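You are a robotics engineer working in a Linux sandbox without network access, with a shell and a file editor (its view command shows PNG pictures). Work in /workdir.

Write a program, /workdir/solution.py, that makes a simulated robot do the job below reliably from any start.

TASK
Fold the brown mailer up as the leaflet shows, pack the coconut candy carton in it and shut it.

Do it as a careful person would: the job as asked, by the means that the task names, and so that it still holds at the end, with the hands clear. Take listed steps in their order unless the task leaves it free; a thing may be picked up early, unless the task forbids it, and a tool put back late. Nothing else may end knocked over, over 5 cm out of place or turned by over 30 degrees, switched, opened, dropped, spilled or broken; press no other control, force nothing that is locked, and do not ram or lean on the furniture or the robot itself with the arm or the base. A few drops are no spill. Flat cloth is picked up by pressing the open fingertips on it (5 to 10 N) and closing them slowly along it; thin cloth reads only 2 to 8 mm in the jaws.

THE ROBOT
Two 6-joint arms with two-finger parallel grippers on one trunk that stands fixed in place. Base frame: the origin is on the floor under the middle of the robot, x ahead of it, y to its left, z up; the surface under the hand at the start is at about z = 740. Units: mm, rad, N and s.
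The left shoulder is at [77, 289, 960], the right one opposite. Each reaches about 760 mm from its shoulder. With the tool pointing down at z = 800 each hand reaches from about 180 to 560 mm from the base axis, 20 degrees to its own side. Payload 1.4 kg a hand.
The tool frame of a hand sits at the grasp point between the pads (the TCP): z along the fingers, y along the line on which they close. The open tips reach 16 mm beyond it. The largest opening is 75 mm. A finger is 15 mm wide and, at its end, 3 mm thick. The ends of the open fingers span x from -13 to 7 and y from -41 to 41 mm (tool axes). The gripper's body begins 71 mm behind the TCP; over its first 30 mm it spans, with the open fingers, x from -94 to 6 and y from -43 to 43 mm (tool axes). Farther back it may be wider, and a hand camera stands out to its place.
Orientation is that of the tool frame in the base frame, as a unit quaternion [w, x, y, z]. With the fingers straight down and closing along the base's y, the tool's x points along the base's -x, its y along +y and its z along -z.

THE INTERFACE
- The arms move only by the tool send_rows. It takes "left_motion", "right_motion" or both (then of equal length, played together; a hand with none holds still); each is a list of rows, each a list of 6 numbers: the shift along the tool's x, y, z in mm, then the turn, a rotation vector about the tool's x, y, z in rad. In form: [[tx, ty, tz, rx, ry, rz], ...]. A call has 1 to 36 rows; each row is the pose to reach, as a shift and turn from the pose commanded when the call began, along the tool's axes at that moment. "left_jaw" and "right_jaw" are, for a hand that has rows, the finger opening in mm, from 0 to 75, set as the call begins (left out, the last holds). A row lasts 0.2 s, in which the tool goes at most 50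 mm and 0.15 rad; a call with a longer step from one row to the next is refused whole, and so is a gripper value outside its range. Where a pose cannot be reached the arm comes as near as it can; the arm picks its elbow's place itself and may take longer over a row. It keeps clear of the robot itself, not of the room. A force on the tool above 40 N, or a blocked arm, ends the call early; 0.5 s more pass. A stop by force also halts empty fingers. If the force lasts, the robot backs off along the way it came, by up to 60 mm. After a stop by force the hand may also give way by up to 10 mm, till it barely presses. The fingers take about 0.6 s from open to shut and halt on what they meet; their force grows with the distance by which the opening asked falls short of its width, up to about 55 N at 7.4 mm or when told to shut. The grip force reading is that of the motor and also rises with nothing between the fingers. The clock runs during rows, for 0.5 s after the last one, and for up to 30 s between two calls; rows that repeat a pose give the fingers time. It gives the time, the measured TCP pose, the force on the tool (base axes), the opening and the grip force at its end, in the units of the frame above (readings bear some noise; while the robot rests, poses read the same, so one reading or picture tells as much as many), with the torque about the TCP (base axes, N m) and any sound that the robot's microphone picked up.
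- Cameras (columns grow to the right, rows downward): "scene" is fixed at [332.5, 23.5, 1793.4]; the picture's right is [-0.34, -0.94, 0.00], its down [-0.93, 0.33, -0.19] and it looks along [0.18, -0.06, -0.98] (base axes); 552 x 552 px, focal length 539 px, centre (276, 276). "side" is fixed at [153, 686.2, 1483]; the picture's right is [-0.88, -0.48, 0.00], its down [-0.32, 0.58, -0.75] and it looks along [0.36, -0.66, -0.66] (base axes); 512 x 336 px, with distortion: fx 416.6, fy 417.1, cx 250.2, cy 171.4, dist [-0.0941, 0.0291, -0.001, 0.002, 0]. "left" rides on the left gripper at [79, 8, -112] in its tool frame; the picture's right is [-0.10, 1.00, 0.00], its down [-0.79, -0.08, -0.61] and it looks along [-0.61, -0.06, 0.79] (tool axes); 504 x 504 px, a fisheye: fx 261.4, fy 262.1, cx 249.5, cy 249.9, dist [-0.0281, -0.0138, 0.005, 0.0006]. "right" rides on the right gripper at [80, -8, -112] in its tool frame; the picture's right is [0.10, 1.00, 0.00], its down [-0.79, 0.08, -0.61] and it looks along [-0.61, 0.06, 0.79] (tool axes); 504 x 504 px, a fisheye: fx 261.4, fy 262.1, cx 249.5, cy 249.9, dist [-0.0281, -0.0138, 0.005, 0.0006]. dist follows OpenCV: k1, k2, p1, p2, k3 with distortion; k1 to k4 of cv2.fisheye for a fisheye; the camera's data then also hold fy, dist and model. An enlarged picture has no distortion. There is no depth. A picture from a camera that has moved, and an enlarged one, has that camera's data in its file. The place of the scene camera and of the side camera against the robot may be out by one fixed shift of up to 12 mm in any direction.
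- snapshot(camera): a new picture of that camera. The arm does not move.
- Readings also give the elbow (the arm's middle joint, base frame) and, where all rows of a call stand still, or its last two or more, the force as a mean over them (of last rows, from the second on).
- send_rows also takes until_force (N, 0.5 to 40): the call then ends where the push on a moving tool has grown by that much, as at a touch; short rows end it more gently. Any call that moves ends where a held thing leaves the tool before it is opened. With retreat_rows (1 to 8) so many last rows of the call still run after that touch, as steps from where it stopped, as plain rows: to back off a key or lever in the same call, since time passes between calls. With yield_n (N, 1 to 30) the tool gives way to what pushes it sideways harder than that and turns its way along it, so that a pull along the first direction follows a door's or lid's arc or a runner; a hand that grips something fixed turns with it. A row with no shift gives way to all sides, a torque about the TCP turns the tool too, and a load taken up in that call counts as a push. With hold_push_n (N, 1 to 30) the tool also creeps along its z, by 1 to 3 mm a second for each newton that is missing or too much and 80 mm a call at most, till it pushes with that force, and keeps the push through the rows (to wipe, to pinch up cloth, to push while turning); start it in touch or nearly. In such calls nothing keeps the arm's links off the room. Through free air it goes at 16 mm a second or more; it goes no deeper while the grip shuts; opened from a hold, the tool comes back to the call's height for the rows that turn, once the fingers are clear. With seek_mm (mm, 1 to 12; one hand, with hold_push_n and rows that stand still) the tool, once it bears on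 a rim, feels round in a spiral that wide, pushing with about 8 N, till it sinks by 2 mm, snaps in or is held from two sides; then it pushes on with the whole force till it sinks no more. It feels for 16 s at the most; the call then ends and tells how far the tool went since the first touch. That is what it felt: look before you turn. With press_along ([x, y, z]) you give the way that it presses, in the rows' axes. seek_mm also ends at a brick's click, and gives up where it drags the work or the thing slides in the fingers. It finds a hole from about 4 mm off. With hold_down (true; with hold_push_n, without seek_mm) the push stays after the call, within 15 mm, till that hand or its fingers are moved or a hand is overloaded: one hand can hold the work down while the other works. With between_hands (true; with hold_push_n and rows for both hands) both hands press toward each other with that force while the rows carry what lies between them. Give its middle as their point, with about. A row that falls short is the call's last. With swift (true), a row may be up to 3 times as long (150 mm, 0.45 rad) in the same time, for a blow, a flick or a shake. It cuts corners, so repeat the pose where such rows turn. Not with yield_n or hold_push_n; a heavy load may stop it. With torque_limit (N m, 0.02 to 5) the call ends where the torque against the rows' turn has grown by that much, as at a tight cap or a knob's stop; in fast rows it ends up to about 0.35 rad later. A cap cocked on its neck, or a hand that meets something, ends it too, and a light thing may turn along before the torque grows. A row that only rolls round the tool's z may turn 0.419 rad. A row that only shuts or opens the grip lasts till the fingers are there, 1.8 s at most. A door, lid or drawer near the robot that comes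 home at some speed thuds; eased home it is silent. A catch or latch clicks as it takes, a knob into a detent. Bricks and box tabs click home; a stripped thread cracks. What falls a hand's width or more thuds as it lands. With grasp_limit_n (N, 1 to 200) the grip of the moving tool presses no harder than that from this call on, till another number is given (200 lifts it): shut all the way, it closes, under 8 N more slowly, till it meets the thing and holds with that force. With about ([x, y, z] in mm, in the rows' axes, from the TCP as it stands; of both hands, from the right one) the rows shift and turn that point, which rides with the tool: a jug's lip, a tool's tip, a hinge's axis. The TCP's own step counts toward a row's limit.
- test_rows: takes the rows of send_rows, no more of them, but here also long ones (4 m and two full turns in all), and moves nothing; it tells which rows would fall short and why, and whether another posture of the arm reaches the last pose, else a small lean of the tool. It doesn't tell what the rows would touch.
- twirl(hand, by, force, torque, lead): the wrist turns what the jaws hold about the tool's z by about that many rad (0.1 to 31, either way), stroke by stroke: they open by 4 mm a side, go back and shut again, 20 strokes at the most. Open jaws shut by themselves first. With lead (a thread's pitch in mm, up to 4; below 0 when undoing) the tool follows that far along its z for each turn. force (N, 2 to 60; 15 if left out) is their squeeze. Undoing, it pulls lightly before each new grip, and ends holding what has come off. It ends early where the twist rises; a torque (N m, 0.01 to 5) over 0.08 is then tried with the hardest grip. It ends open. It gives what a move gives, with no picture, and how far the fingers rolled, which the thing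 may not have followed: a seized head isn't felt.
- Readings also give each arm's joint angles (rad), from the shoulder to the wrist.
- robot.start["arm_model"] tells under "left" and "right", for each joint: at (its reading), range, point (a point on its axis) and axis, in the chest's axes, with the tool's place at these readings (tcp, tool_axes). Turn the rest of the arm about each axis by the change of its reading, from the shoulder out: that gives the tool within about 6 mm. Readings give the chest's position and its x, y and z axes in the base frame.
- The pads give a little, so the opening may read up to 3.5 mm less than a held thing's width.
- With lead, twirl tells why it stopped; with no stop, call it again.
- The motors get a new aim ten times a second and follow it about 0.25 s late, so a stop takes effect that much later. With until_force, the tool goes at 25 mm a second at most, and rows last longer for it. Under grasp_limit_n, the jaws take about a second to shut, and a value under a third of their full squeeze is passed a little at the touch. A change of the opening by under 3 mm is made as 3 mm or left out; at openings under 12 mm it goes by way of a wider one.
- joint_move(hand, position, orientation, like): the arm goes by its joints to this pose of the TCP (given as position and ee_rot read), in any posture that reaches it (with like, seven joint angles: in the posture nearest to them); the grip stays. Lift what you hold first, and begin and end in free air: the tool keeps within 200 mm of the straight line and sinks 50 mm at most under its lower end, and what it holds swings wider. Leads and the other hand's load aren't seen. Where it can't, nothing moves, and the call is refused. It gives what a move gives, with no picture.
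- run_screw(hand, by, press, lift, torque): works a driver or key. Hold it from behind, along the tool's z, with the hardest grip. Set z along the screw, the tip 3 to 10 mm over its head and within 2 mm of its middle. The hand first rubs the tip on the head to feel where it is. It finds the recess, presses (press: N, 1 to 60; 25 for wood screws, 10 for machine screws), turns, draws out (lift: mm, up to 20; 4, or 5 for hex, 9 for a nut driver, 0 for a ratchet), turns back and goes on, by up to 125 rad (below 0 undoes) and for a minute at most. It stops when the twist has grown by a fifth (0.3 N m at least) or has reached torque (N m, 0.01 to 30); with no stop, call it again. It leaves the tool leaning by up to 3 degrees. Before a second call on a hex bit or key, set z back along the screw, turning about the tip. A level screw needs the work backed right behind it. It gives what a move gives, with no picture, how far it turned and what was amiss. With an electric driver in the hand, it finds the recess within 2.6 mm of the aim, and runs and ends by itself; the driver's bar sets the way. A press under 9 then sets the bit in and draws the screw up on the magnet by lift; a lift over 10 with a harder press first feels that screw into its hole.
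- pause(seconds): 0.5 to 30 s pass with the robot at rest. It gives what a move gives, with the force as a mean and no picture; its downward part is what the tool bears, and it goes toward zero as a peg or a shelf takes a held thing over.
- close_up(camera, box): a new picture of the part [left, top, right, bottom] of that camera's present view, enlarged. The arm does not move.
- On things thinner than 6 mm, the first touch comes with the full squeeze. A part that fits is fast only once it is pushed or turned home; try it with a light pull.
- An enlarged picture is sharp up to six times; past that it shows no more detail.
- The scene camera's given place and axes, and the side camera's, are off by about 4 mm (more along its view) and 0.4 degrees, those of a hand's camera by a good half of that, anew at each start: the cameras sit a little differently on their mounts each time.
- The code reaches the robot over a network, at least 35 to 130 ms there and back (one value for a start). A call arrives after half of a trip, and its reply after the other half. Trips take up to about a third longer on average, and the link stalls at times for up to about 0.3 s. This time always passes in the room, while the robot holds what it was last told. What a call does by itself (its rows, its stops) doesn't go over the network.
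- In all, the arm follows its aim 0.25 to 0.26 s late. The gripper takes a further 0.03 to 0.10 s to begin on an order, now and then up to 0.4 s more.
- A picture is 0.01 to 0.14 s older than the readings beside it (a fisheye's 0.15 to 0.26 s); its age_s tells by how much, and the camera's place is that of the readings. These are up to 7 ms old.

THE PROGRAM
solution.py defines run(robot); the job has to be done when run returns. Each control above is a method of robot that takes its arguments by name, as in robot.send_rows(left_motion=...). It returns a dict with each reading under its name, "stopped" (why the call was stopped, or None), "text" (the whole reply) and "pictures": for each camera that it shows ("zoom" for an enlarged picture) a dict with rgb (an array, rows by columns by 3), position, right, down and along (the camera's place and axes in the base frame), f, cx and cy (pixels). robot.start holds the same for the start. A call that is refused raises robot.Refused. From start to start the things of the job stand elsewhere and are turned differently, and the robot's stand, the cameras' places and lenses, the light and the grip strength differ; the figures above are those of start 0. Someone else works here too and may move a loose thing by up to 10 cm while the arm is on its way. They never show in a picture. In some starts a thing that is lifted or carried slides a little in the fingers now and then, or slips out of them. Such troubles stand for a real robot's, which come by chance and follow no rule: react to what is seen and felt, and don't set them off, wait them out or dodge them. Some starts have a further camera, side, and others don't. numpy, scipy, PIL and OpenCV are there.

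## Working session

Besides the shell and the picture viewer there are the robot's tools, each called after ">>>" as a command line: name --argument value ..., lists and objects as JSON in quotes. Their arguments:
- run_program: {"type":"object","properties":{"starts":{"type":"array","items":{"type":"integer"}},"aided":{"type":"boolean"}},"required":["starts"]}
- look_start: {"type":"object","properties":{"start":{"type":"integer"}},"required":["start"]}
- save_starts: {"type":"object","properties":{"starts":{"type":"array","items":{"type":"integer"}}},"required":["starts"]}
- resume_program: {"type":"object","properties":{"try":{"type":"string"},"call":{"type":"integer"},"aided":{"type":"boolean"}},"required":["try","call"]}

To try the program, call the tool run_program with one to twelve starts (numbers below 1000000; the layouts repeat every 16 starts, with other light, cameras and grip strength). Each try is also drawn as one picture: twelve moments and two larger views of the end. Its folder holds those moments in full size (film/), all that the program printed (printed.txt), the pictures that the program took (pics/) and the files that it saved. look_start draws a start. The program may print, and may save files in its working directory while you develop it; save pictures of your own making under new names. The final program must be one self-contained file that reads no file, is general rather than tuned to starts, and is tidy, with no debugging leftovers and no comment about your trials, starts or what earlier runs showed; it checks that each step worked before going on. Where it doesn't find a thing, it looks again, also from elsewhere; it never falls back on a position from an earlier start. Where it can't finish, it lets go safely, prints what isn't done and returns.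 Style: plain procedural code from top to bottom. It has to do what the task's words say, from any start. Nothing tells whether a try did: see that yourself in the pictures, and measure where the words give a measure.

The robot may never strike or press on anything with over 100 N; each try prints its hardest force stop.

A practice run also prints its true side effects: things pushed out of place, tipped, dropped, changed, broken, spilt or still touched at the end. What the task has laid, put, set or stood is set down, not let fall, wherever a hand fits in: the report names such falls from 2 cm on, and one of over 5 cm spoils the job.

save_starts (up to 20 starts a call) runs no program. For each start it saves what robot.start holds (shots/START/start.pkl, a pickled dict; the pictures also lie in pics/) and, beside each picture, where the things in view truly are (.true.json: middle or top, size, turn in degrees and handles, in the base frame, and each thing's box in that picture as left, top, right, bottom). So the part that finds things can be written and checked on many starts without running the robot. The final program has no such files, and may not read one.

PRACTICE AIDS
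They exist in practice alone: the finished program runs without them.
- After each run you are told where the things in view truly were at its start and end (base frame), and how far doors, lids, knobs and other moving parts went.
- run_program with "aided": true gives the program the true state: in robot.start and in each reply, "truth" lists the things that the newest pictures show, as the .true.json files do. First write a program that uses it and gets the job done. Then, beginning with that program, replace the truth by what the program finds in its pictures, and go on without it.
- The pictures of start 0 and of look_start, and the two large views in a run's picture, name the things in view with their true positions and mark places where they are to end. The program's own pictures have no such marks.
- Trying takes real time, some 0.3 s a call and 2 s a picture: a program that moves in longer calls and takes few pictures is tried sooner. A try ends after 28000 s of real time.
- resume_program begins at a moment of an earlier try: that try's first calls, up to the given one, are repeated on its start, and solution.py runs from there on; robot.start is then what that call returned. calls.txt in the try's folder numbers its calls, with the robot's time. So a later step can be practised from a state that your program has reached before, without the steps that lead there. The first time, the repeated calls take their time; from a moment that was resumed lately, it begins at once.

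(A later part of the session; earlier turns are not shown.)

```bash
cd /workdir; ls; wc -l src/*.py exp.py
```

```text
arm11.pkl
cal1.pkl
cal3.py
cal4.py
cal5.py
chk.py
dev.py
dry.py
exp.py
exp_walls.py
fr.py
geo.py
kin.py
kin_part.py
lib0.py
old
pics
pv.py
runs
shots
solution.py
src
start0
t1.py
t2.py
tips.py
top.py
top2.py
v
vis0.py
  163 src/10_base.py
  153 src/20_move.py
   63 src/25_blank.py
   97 src/30_see.py
   40 src/40_calib.py
   50 src/55_place.py
  242 src/60_fold.py
   56 src/70_shut.py
   54 src/90_dev.py
   16 exp.py
  934 total
```

```bash
cd /workdir; cat src/10_base.py src/20_move.py src/25_blank.py
```

```text
import re

import cv2
import numpy as np
from scipy import ndimage
from scipy.optimize import least_squares
from scipy.spatial.transform import Rotation

HANDS = ("left", "right")
SIDE = {"left": 1, "right": -1}
OTHER = {"left": "right", "right": "left"}
JOINTS = [0, 1, 3, 4, 5, 6]
TIP = 16.0
UP = np.array([0, 0, 1.0])
S = {}


class Failed(Exception):
    """A step that cannot be finished."""


# ---------------------------------------------------------------- geometry

def frame(p=(0, 0, 0), R=None):
    T = np.eye(4)
    T[:3, 3] = p
    if R is not None:
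        T[:3, :3] = R
    return T


def turn(v):
    v = np.asarray(v, float)
    a = np.sqrt(v @ v)
    if a < 1e-12:
        return np.eye(3)
    x, y, z = v / a
    K = np.array([[0, -z, y], [z, 0, -x], [-y, x, 0]])
    return np.eye(3) + np.sin(a) * K + (1 - np.cos(a)) * K @ K


def unturn(R):
    v = 0.5 * np.array([R[2, 1] - R[1, 2], R[0, 2] - R[2, 0], R[1, 0] - R[0, 1]])
    s, c = np.sqrt(v @ v), 0.5 * (R[0, 0] + R[1, 1] + R[2, 2] - 1)
    if c < -0.9:
        return Rotation.from_matrix(R).as_rotvec()
    return v if s < 1e-9 else v * np.arctan2(s, c) / s


def about(axis, degrees):
    return turn(np.radians(degrees) * np.eye(3)["xyz".index(axis)])


def carry(T, points):
    return np.asarray(points, float) @ T[:3, :3].T + T[:3, 3]


def inverse(T):
    return frame(-T[:3, :3].T @ T[:3, 3], T[:3, :3].T)


def blend(A, B, s):
    return frame(A[:3, 3] + (B[:3, 3] - A[:3, 3]) * s, A[:3, :3] @ turn(unturn(A[:3, :3].T @ B[:3, :3]) * s))


def apart(A, B):
    return np.linalg.norm(B[:3, 3] - A[:3, 3]), np.linalg.norm(unturn(A[:3, :3].T @ B[:3, :3]))


def flat_pose(x, y, yaw, z):
    return frame((x, y, z), about("z", yaw))


def yaw_of(T):
    return np.degrees(np.arctan2(T[1, 0], T[0, 0]))


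def wrap(degrees):
    return (degrees + 180) % 360 - 180


def heading(degrees):
    return np.array([np.cos(np.radians(degrees)), np.sin(np.radians(degrees)), 0])


def attitude(toward, lean, camera):
    """The tool's axes when its wrist leans that many degrees toward one heading, with its camera toward another."""
    z = -np.sin(np.radians(lean)) * heading(toward) - np.cos(np.radians(lean)) * UP
    x = turn(np.radians(lean) * heading(toward + 90)) @ heading(camera)
    return np.array([x, np.cross(z, x), z]).T


# ---------------------------------------------------------------- arm model

def make_arm(start, hand):
    m = start["arm_model"][hand]
    chest = np.array(start["chest position"])
    axes = np.array(m["axis"])[JOINTS]
    return {"at": np.array(m["at"])[JOINTS], "range": np.array(m["range"])[JOINTS],
            "point": np.array(m["point"])[JOINTS] + chest, "axis": axes / np.linalg.norm(axes, axis=1)[:, None],
            "tool": frame(np.array(m["tcp"]) + chest, Rotation.from_matrix(np.array(m["tool_axes"]).T).as_matrix()),
            "offset": np.zeros(6), "sag": np.zeros(3), "foot": np.eye(4), "tip": frame((0, 0, TIP)),
            "camera": inverse(read_pose(start, hand) @ frame((0, 0, TIP))) @ camera_pose(start["pictures"][hand])}


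def chain(arm, q):
    """The tool's pose, and the joints' points and axes, at these joint angles."""
    R, p, points, axes = np.eye(3), np.zeros(3), [], []
    for point, axis, angle in zip(arm["point"], arm["axis"], q - arm["at"]):
        points.append(R @ point + p)
        axes.append(R @ axis)
        R = R @ turn(axis * angle)
        p = points[-1] - R @ point
    return frame(p, R) @ arm["tool"], np.array(points), np.array(axes)


def jacobian(point, points, axes):
    return np.vstack([np.cross(axes, point - points).T, axes.T])


def weight_torques(arm, q):
    """What the arm's own weight asks of each joint, in N m."""
    T, points, axes = chain(arm, q)
    masses = [(1, 1.4, (points[1] + points[2]) / 2), (2, 1.0, (points[2] + points[3]) / 2),
              (3, 0.45, (points[3] + points[4]) / 2), (4, 1.0, carry(T, (-44, 0, -120)))]
    out = np.zeros(6)
    for last, kg, at in masses:
        d = (at - points[1:last + 1]) * kg * 0.00981
        out[1:last + 1] += d[:, 0] * axes[1:last + 1, 1] - d[:, 1] * axes[1:last + 1, 0]
    return out


def bend(arm, q):
    """How far the links stand from what the motors read."""
    return arm["offset"] + weight_torques(arm, q) * arm["sag"][[0, 0, 1, 2, 2, 2]]


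def tip_pose(arm, q):
    """Where the fingertips truly are at these motor readings."""
    return arm["foot"] @ chain(arm, q + bend(arm, q))[0] @ arm["tip"]


def solve_arm(arm, T, q):
    """Motor angles that bring the fingertips to T; the place counts for more than the attitude."""
    q = np.array(q, float)
    low, high = arm["range"][:, 0] + 0.06, arm["range"][:, 1] - 0.06
    low[2] = 0.3
    T = inverse(arm["foot"]) @ T
    for _ in range(40):
        F, points, axes = chain(arm, q + bend(arm, q))
        F = F @ arm["tip"]
        at = F[:3, 3]
        miss = np.r_[T[:3, 3] - at, 25 * unturn(T[:3, :3] @ F[:3, :3].T)]
        J = jacobian(at, points, axes) * np.array([1, 1, 1, 25, 25, 25])[:, None]
        pull = J.T @ miss
        J[:, ((q <= low) & (pull < 0)) | ((q >= high) & (pull > 0))] = 0
        step = np.linalg.solve(J.T @ J + np.eye(6), J.T @ miss)
        new = np.clip(q + step * min(1, 0.3 / (np.abs(step).max() + 1e-9)), low, high)
        done = np.abs(new - q).max() < 2e-4
        q = new
        if done:
            break
    return q, np.linalg.norm(miss[:3]), np.degrees(np.linalg.norm(miss[3:]) / 25)


# ---------------------------------------------------------------- moving
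# The joints are springs with friction, so each command runs ahead of its aim by what friction and load will take.

STIFFNESS = np.array([80, 80, 80, 10, 10, 10.0])
STICK = np.radians([0.33, 0.28, 0.33, 0.66, 0.7, 0.72])
STICK_UNDER_LOAD = np.radians([0.12, 0.122, 0.125, 0.5, 0.9, 0.7])
DROOP = np.radians([0, 0.15, 0.1, 0, 0, 0])
NO_PUSH = np.zeros(3)


def angles(hand):
    return np.array(S["reply"][hand + "_joint angles"])[JOINTS]


def tip(hand):
    return tip_pose(S["arm"][hand], angles(hand))


def aim(hand):
    return tip_pose(S["arm"][hand], S["aim"][hand])


def read_pose(reply, hand):
    w, x, y, z = reply[hand + "_ee_rot"]
    return frame(reply[hand + "_position"], Rotation.from_quat([x, y, z, w]).as_matrix())


def rest(seconds=0.5):
    S["reply"] = S["robot"].pause(seconds=seconds)


def take_stock(hand, q):
    """Start anew from a command of these motor angles."""
    S["sent"][hand], S["aim"][hand] = chain(S["arm"][hand], q)[0], np.array(q)
    S["lead"][hand], S["trim"][hand], S["push"][hand] = np.zeros(6), np.zeros(6), NO_PUSH


def jump(hand, q):
    """Go by the joints to these angles, in free air; afterwards the commanded pose is known exactly."""
    T = chain(S["arm"][hand], q)[0]
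    x, y, z, w = Rotation.from_matrix(T[:3, :3]).as_quat()
    S["reply"] = S["robot"].joint_move(hand=hand, position=[float(v) for v in T[:3, 3]],
                                       orientation=[float(v) for v in (w, x, y, z)],
                                       like=[float(v) for v in np.insert(q, 2, 0)])
    take_stock(hand, q)


def send(commands, jaws=None, **options):
    """Play lists of commanded motor angles, one list for each hand that moves."""
    count = max(len(c) for c in commands.values())
    poses = {h: [chain(S["arm"][h], c[min(i, len(c) - 1)])[0] for i in range(count)] for h, c in commands.items()}
    rows = {h: [] for h in poses}
    for i in range(count):
        before = {h: poses[h][i - 1] if i else S["sent"][h] for h in poses}
        parts = max(int(max(d / 48, a / 0.145)) + 1 for d, a in (apart(before[h], poses[h][i]) for h in poses))
        for h in poses:
            rows[h] += [blend(before[h], poses[h][i], (k + 1) / parts) for k in range(parts)]
    first, total, restarts = 0, len(next(iter(rows.values()))), 0
    while first < total:
        call = dict(options)
        for h in rows:
            steps = [inverse(S["sent"][h]) @ T for T in rows[h][first:first + 36]]
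            call[h + "_motion"] = [[float(v) for v in np.r_[T[:3, 3], unturn(T[:3, :3])]] for T in steps]
            S["sent"][h] = rows[h][first:first + 36][-1]
            if jaws and h in jaws:
                call[h + "_jaw"] = float(jaws[h])
        S["reply"] = S["robot"].send_rows(**call)
        stopped = S["reply"]["stopped"] or ""
        if "left the tool" in stopped and restarts < 4:
            # Springy board that brushes both fingers counts as held: go on from the row that was cut short.
            first, restarts = first + int(re.search(r"row (\d+)", stopped).group(1)) - 1, restarts + 1
            note("  restart", stopped)
            for h in rows:
                S["sent"][h] = read_pose(S["reply"], h)
            for h in rows:
                rows[h][first:first] = [blend(S["sent"][h], rows[h][first], s) for s in (0.34, 0.67)]
            total += 2
        elif stopped or "out of reach" in S["reply"]["text"]:
            for h in rows:
                take_stock(h, angles(h))
            raise Failed("a move ended early: " + (stopped or S["reply"]["text"].split("out of reach")[1][:150]))
        else:
            first += 36


def with_lead(hand, path, pushes):
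    """Commands that run ahead of a path of motor angles by the joints' friction and by the wanted pushes (N)."""
    arm, before, out = S["arm"][hand], S["aim"][hand], []
    lead, trim = S["lead"][hand], S["trim"][hand]
    for q, push in zip(path, pushes):
        lead = np.clip(lead + (q - before) / np.radians(0.1), -1, 1)
        trim = trim * np.exp(-np.abs(q - before) / np.radians(8))
        T, points, axes = chain(arm, q)
        load = jacobian(carry(T, (0, 0, TIP)), points, axes)[:3].T @ push / 1000
        friction = STICK + STICK_UNDER_LOAD * np.abs(load - weight_torques(arm, q))
        command = q - DROOP + trim + lead * friction + load / STIFFNESS
        out.append(np.clip(command, arm["range"][:, 0] + 0.01, arm["range"][:, 1] - 0.01))
        before = q
    S["aim"][hand], S["lead"][hand], S["trim"][hand], S["push"][hand] = before, lead, trim, pushes[-1]
    return out


def course(hand, stations, mm=40, degrees=8):
    """Motor angles and pushes along straight lines through fingertip poses; a station is a pose, or a pose and a push."""
    arm, q, path, pushes = S["arm"][hand], S["aim"][hand], [], []
    A, before = aim(hand), S["push"][hand]
    for station in stations:
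        B, push = station if isinstance(station, tuple) else (station, NO_PUSH)
        d, a = apart(A, B)
        n = max(1, int(np.ceil(max(d / mm, np.degrees(a) / degrees, np.linalg.norm(push - before) / 6) - 0.01)))
        for k in range(1, n + 1):
            q, miss, twist = solve_arm(arm, blend(A, B, k / n), q)
            if miss > 4 or twist > 12:
                raise Failed(f"the {hand} hand cannot reach {blend(A, B, k / n)[:3, 3].round()}")
            path.append(q)
            pushes.append(before + (push - before) * k / n)
        if miss > 1 or twist > 3:
            note("  short", hand, round(miss, 1), round(twist, 1), np.degrees(q).round())
        A, before = B, push
    return path, pushes


def glide(hand, *stations, mm=40, degrees=8, jaw=None, **options):
    send({hand: with_lead(hand, *course(hand, stations, mm, degrees))}, None if jaw is None else {hand: jaw}, **options)


def glide_both(stations, jaws=None):
    courses = {h: course(h, s) for h, s in stations.items()}
    send({h: with_lead(h, *c) for h, c in courses.items()}, jaws)


def work(hand, *stations, mm=40):
    """Move one hand while the other, which holds the work down, answers its level pushes."""
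    path, pushes = course(hand, stations, mm)
    holder = OTHER[hand]
    answers = [S["push"][holder] * UP - 0.6 * push * (1, 1, 0) for push in pushes]
    send({hand: with_lead(hand, path, pushes), holder: with_lead(holder, [S["aim"][holder]] * len(path), answers)})


def settle(hand, mm=1.2):
    """In free air, bring the fingertips onto their aim with the three big joints."""
    arm, goal = S["arm"][hand], aim(hand)[:3, 3]
    for _ in range(3):
        miss = goal - tip(hand)[:3, 3]
        if np.linalg.norm(miss) < mm:
            return
        T, points, axes = chain(arm, angles(hand))
        step = np.linalg.solve(jacobian(carry(T, (0, 0, TIP)), points, axes)[:3, :3], miss)
        S["trim"][hand][:3] += 0.85 * step
        S["lead"][hand][:3] = np.where(np.abs(step) > np.radians(0.1), 0.85 * np.sign(step), S["lead"][hand][:3])
        send({hand: with_lead(hand, [S["aim"][hand]], [S["push"][hand]])})


# ---------------------------------------------------------------- the mailer's shape
# The mailer's frame: origin on the table under the middle of its floor, x to its right, y toward the lid, z up.
# A panel is its parent, a point on its crease, the way it points from there, and its outline in the flat blank.

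BOARD = 3.0
HALF_OUTLINE = [
    (0, -105.3), (5.3, -106.8), (9.2, -110.7), (10.6, -116), (89.5, -116), (91, -114), (119, -112.3), (143.7, -98.5),
    (143.7, -66), (139.5, -61.8), (139.5, -60), (150.7, -60), (151, -56), (212.2, -52.8), (212.2, -43), (215.3, -40),
    (215.3, -21), (212.2, -18.5), (212.2, 18.5), (215.3, 21), (215.3, 40), (212.2, 43), (212.2, 52.8), (151, 56),
    (150.7, 60), (139.5, 60), (139.5, 61.8), (143.7, 66), (143.7, 98.5), (119, 112.3), (91, 114), (89, 117), (89, 120),
    (96.5, 124), (104.5, 130.5), (114, 142), (126, 161), (130, 167.5), (130, 205.7), (82.5, 223.3), (82, 230), (77, 231),
    (77, 259), (75.5, 267), (70.5, 275), (63.5, 279.5), (55.5, 281.3), (0, 281.3)]


def whole(half):
    return np.array(half + [(-x, y) for x, y in half[::-1] if x], float)


def make_panels():
    ear = [(89.9, 61.8), (139.5, 61.8), (143.7, 66), (143.7, 98.5), (119, 112.3), (89.9, 114)]
    panels = {"floor": (None, (0, 0), (0, 1), whole([(93.2, -59), (93.2, 59)])),
              "front": ("floor", (0, -59), (0, -1), whole(HALF_OUTLINE[:4] + [(89.9, -116), (89.9, -59)])),
              "back": ("floor", (0, 59), (0, 1), whole([(89.9, 59), (89.9, 117)])),
              "lid": ("back", (0, 117), (0, 1), whole([(82, 117), (82, 231.5)])),
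              "tuck": ("lid", (0, 231.5), (0, 1), whole([(77, 231.5)] + HALF_OUTLINE[-6:-1]))}
    for hand in HANDS:
        for name, parent, x, outline in (
                ("front ear", "front", 89.9, [(x, -y) for x, y in ear[::-1]]), ("back ear", "back", 89.9, ear),
                ("outer", "floor", 93.2, [(93.2, -59.5), (151.4, -60), (151.4, 60), (93.2, 59.5)]),
                ("top", hand + " outer", 151.4, [(151.4, -56), (158.2, -55.6), (158.2, 55.6), (151.4, 56)]),
                ("inner", hand + " top", 158.2, [(158.2, -55.6)] + HALF_OUTLINE[13:23] + [(158.2, 55.6)]),
                ("wing", "lid", 82, [(82, 119)] + HALF_OUTLINE[32:39] + [(82, 223.3)])):
            s = -SIDE[hand]
            panels[hand + " " + name] = (parent, (s * x, 0), (s, 0), (np.array(outline) * (s, 1))[::s])
    return panels


OUTLINE = whole(HALF_OUTLINE)
PANELS = make_panels()


def panel_poses(box, folds):
    """For each panel, what takes it from the flat blank to its place, given the creases' angles in degrees."""
    poses = {}
    for name, (parent, (x, y), (u, v), _) in PANELS.items():
        R, hinge = turn(np.radians(folds.get(name, 0)) * np.array([v, -u, 0])), np.array([x, y, BOARD / 2])
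        poses[name] = poses[parent] @ frame(hinge - R @ hinge, R) if parent else box
    return poses


def along_edges(polygon, step):
    """Points along a polygon's longer edges, with the edges' directions."""
    points, ways = [], []
    for a, b in zip(polygon, np.roll(polygon, -1, 0)):
        length = np.linalg.norm(b - a)
        if length >= 7:
            way = (b - a) / length
            for s in np.linspace(2, length - 2, max(1, int((length - 3) / step)) + 2)[1:-1]:
                points.append(a + way * s)
                ways.append(way)
    return np.array(points), np.array(ways)
```

```bash
cd /workdir; cat src/60_fold.py
```

```text
# ---------------------------------------------------------------- handling the mailer

FLEX = 0.42


def on_box(p, R):
    return S["box"] @ frame(p, R)


def box_push(force):
    return S["box"][:3, :3] @ np.asarray(force, float)


def tip_on_box(hand):
    return (inverse(S["box"]) @ tip(hand))[:3, 3]


def felt(hand):
    """Where the fingertips are in the mailer's frame while they push: the links bend more than the motors read."""
    return carry(inverse(S["box"]), tip(hand)[:3, 3] - FLEX * S["push"][hand])


def raised(T, mm):
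    return frame(T[:3, 3] + mm * UP, T[:3, :3])


def press_on(hand, T, newtons):
    """Come down on the board from a little above it, and keep it pressed to the table."""
    glide(hand, raised(T, 7), mm=25)
    settle(hand, 2)
    glide(hand, T, (T, -newtons * UP), mm=4)


def let_up(hand, mm=15):
    T = aim(hand)
    glide(hand, T, raised(T, mm), mm=20)


def swung(name, degrees):
    return panel_poses(np.eye(4), {**S["folds"], name: degrees})[name]


def about_crease(name, p):
    """The distance of a point in the mailer's frame from a panel's crease, and its angle round that crease."""
    _, (x, y), (u, v), _ = PANELS[name]
    p = carry(inverse(swung(name, 0)), p)
    out, up = (p[0] - x) * u + (p[1] - y) * v, p[2] - BOARD / 2
    return np.hypot(out, up), np.degrees(np.arctan2(up, out))


def pry_up(hand, name, spot, out, camera, need, preload, top):
    """Lift a flap that lies on the table with a finger's pad that bears on its edge."""
    R, down, spot = attitude(out, 15, camera), -4 * UP, np.array([*spot, BOARD / 2])
    corner = -9.7 * heading(out) + 1.9 * UP
    length = about_crease(name, spot)[0]

    def edge(degrees, off=0):
        return on_box(carry(swung(name, degrees), spot + off * heading(out)) + corner, R)

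    def lifted(degrees, share=1):
        force = need * min(1, degrees / 12) * UP - preload * heading(out)
        return edge(degrees), share * box_push(swung(name, degrees)[:3, :3] @ force)

    glide(hand, raised(edge(0, 11), 15), raised(edge(0, 7), 5), jaw=20)
    settle(hand, 1.5)
    work(hand, edge(0, 7), (edge(0, 7), down), *[(edge(0), down - box_push(n * heading(out))) for n in (3, preload + 1)], mm=4)
    work(hand, *[lifted(a) for a in np.arange(0, top + 1, np.degrees(3 / length))])
    rest(2)
    note("pried %.0f %.0f" % about_crease(name, felt(hand) - corner), hand)
    work(hand, lifted(0.8 * top, 0.7), lifted(0.6 * top, 0.4), edge(0.4 * top), edge(0.4 * top, 14))


def push_over(hand, name, spot, lean, first, last, need):
    """Push a flap round its crease with the fingertips on its outer face, and hold it there till the crease has set."""
    out = np.degrees(np.arctan2(*PANELS[name][2][::-1]))
    length, behind = about_crease(name, (*spot, -3))

    def station(degrees, force):
        T = swung(name, degrees)
        return on_box(carry(T, (*spot, -3)), attitude(out, lean(degrees), 180)), box_push(force * T[:3, 2])

    def resisting(degrees):
        return np.interp(degrees, [60, 100, 130, 148], [0.26, 0.18, 0.2, 0.45]) * need / length * 1000

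    steps = np.linspace(first, last - 3, int((last - first) / 8) + 2)
    work(hand, *[station(a, resisting(a) * min(1, (a - first) / (20 + first / 3))) for a in steps])
    force, goal = resisting(last - 3), last - 3
    for _ in range(6):
        now = about_crease(name, felt(hand))[1] - behind
        note("pushed %.1f %.1f" % (now, force), hand)
        if now > last - 1.5:
            break
        force += 0.3 * np.radians(goal - now) * length
        goal = last
        work(hand, station(last, force))
    rest(4)
    note("held %.1f" % (about_crease(name, felt(hand))[1] - behind), hand)
    work(hand, *[station(last * s, min(force, resisting(130)) * max(0, s - 0.6) * 2.5) for s in (0.9, 0.8, 0.7, 0.6, 0.59 - 15 / length / np.radians(last))])


def sided(hand, toward, lean, camera):
    """An attitude given for the right hand, mirrored for the left."""
    return attitude(toward, lean, camera) if hand == "right" else attitude(180 - toward, lean, 180 - camera)


def on_side(hand, x, y, z):
    return np.array([-SIDE[hand] * x, y, z])


def grip_front(hand):
    T = on_box(on_side(hand, 45, -59, 30), sided(hand, 0, 30, 0))
    over = frame(T[:3, 3] + box_push((0, -np.tan(np.radians(90 - S["folds"]["front"])) * 45, 0)), T[:3, :3])
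    glide(hand, raised(over, 50), jaw=45)
    glide(hand, over, mm=20)
    settle(hand, 2)
    glide(hand, T, T, T, T, jaw=0)
    S["folds"]["front"] = 90


def fold_ear(hand, wall, last):
    name = f"{hand} {wall} ear"
    spot, attitudes = {"back": ((128, 77, -5), [(0, -5, 60, -95), (60, -5, 62, -95), (95, -15, 62, -105), (150, -40, 57, -130)]),
                       "front": ((128, -81, -5), [(0, -25, 40, -25), (60, -10, 40, -10), (150, 0, 40, 0)])}[wall]
    spot, attitudes = on_side(hand, *spot), np.array(attitudes)
    length, behind = about_crease(name, carry(swung(name, 0), spot))

    def station(degrees, force=0):
        T = swung(name, degrees)
        R = sided(hand, *[np.interp(degrees, attitudes[:, 0], column) for column in attitudes.T[1:]])
        return on_box(carry(T, spot), R), box_push(force * T[:3, 2])

    first = S["folds"][name] - 22
    A = station(first)[0]
    glide(hand, frame(A[:3, 3] + box_push(on_side(hand, 45, -10, 65)), A[:3, :3]), frame(A[:3, 3] + box_push(on_side(hand, 35, 0, 20)), A[:3, :3]), A, jaw=0)
    settle(hand, 2)
    note("behind", hand)
    work(hand, *[station(a, np.interp(a - first, [15, 35, 150], [0, 2.3, 1.4])) for a in np.linspace(first, last, 16)[1:]])
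    note("pushed %.0f %.1f" % (about_crease(name, felt(hand))[0], about_crease(name, felt(hand))[1] - behind), hand)
    rest(4)
    note("held", hand)
    work(hand, *[station(a) for a in np.linspace(last, 0.59 * last - 25, 6)[1:]])
    A = aim(hand)
    glide(hand, frame(A[:3, 3] + box_push(on_side(hand, 60, 0, 70)), A[:3, :3]))


def raise_side(hand):
    holder, name = OTHER[hand], hand + " outer"
    H, pivot = aim(holder), S["box"] @ frame(on_side(hand, -93, 0, 0))
    tilted = pivot @ frame(R=about("y", 6.5 * SIDE[hand])) @ inverse(pivot) @ H
    R = sided(hand, -15, 60, -105)
    glide(hand, on_box(on_side(hand, 245, -10, 70), R), on_box(on_side(hand, 235, -10, 14), R), jaw=0)
    glide(holder, H, tilted, tilted)
    settle(hand, 2)
    note("tilted", holder)
    glide(hand, on_box(on_side(hand, 195, 0, 13), R), mm=15)
    glide(holder, H, (H, -12 * UP))
    note("under", hand)

    def station(degrees, force):
        T = swung(name, degrees)
        R = sided(hand, -15, np.interp(degrees, [20, 90], [60, 40]), -105)
        return on_box(carry(T, on_side(hand, 190, 0, -3)), R), box_push(force * T[:3, 2])

    work(hand, *[station(a, 2) for a in np.linspace(14, 96, 12)])
    rest(4)
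    note("held", hand)
    work(hand, *[station(a, 0) for a in np.linspace(90, 40, 5)])
    glide(hand, on_box(on_side(hand, 220, -10, 90), sided(hand, -15, 45, -105)))


def roll_side(hand):
    R = sided(hand, -90, 25, -90)

    def station(x, z, fx=0, fz=0, gap=58):
        return on_box(on_side(hand, x + gap / 2, 0, z), R), box_push(on_side(hand, fx, 0, fz))

    glide(hand, station(195, 120), station(185, 85), jaw=58)
    settle(hand, 2)
    arc = [station(90 - 38 * np.sin(u) + 4 * np.cos(u), 60 + 38 * np.cos(u) + 3 * np.sin(u), -2.5 * np.cos(u), -4 * np.sin(u))
           for u in np.radians([20, 45, 70, 90])]
    work(hand, station(150, 88, -1), station(125, 95, -2), station(98, 100, -2.5), *arc, mm=12)
    note("roll", hand)
    work(hand, station(52, 48, 1, -4), mm=6)
    note("down", hand)
    glide(hand, station(55, 38, 1, -3, 45), station(55, 26, 1, -2, 45), jaw=45, mm=6)
    tilted = about("y", 9 * SIDE[hand]) @ R

    def astride(x, z, force):
        return on_box(on_side(hand, x, 0, z), tilted), -force * UP

    glide(hand, *[astride(81, 20, 1)] * 3, jaw=30)
    note("astride", hand)
    glide(hand, *[astride(*v) for v in ((86, 20, 2), (89, 20, 6), (90, 19, 12), (90, 18, 18), (90, 17, 22), (90, 17, 22),
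                                        (90, 17, 22), (90, 16, 24))], jaw=0, grasp_limit_n=36)
    note("pinch %.1f %.1f" % (S["reply"][hand + "_finger_gap"], S["reply"][hand + "_grip_force"]), hand)
    glide(hand, astride(90, 21, 6))
    glide(hand, *[astride(90, 21, 3)] * 3, astride(88, 80, 0), jaw=40, grasp_limit_n=200)
    note("open", hand)


def seat_side(hand):
    def station(z, force=0):
        return on_box(on_side(hand, 80, 0, z), sided(hand, -10, 55, -100)), -force * UP

    glide(hand, raised(aim(hand), 15), station(95), station(75), jaw=0)
    settle(hand, 1.5)
    glide(hand, station(63), station(63, 24), station(63, 24), mm=4)
    note("seated", hand)
    glide(hand, station(63), station(95))


def let_go(hand):
    T = aim(hand)
    glide(hand, T, T, T, raised(T, 70), jaw=45)


def stand_by(hand):
    glide(hand, on_box(on_side(hand, 235, -70, 150), sided(hand, -45, 30, -90)))


def move_box(hand, goal):
    start, held = S["box"], inverse(S["box"]) @ aim(hand)
    glide(hand, *[blend(start, goal, s) @ held for s in np.linspace(0, 1, int(np.degrees(apart(start, goal)[1]) / 5) + 2)[1:]])
    S["box"] = goal


def stand_lid(hand):
    R = sided(hand, -10, 60, -100)

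    def station(degrees, out=0, force=0):
        return on_box(carry(swung("back", degrees), on_side(hand, 108 + out, 172, -4)), R), box_push((0, -force, 0))

    first = S["folds"]["back"] - 10
    glide(hand, raised(station(first + 15, 75)[0], 25), station(first, 50), station(first), jaw=0)
    glide(hand, station(first + 10, 0, 0.3), station(94, 0, 0.8), mm=10)
    glide(hand, station(70), station(70, 50), raised(station(90, 80)[0], 25))


def shifted(T, hand, x, y, z):
    return frame(T[:3, 3] + box_push(on_side(hand, x, y, z)), T[:3, :3])
```

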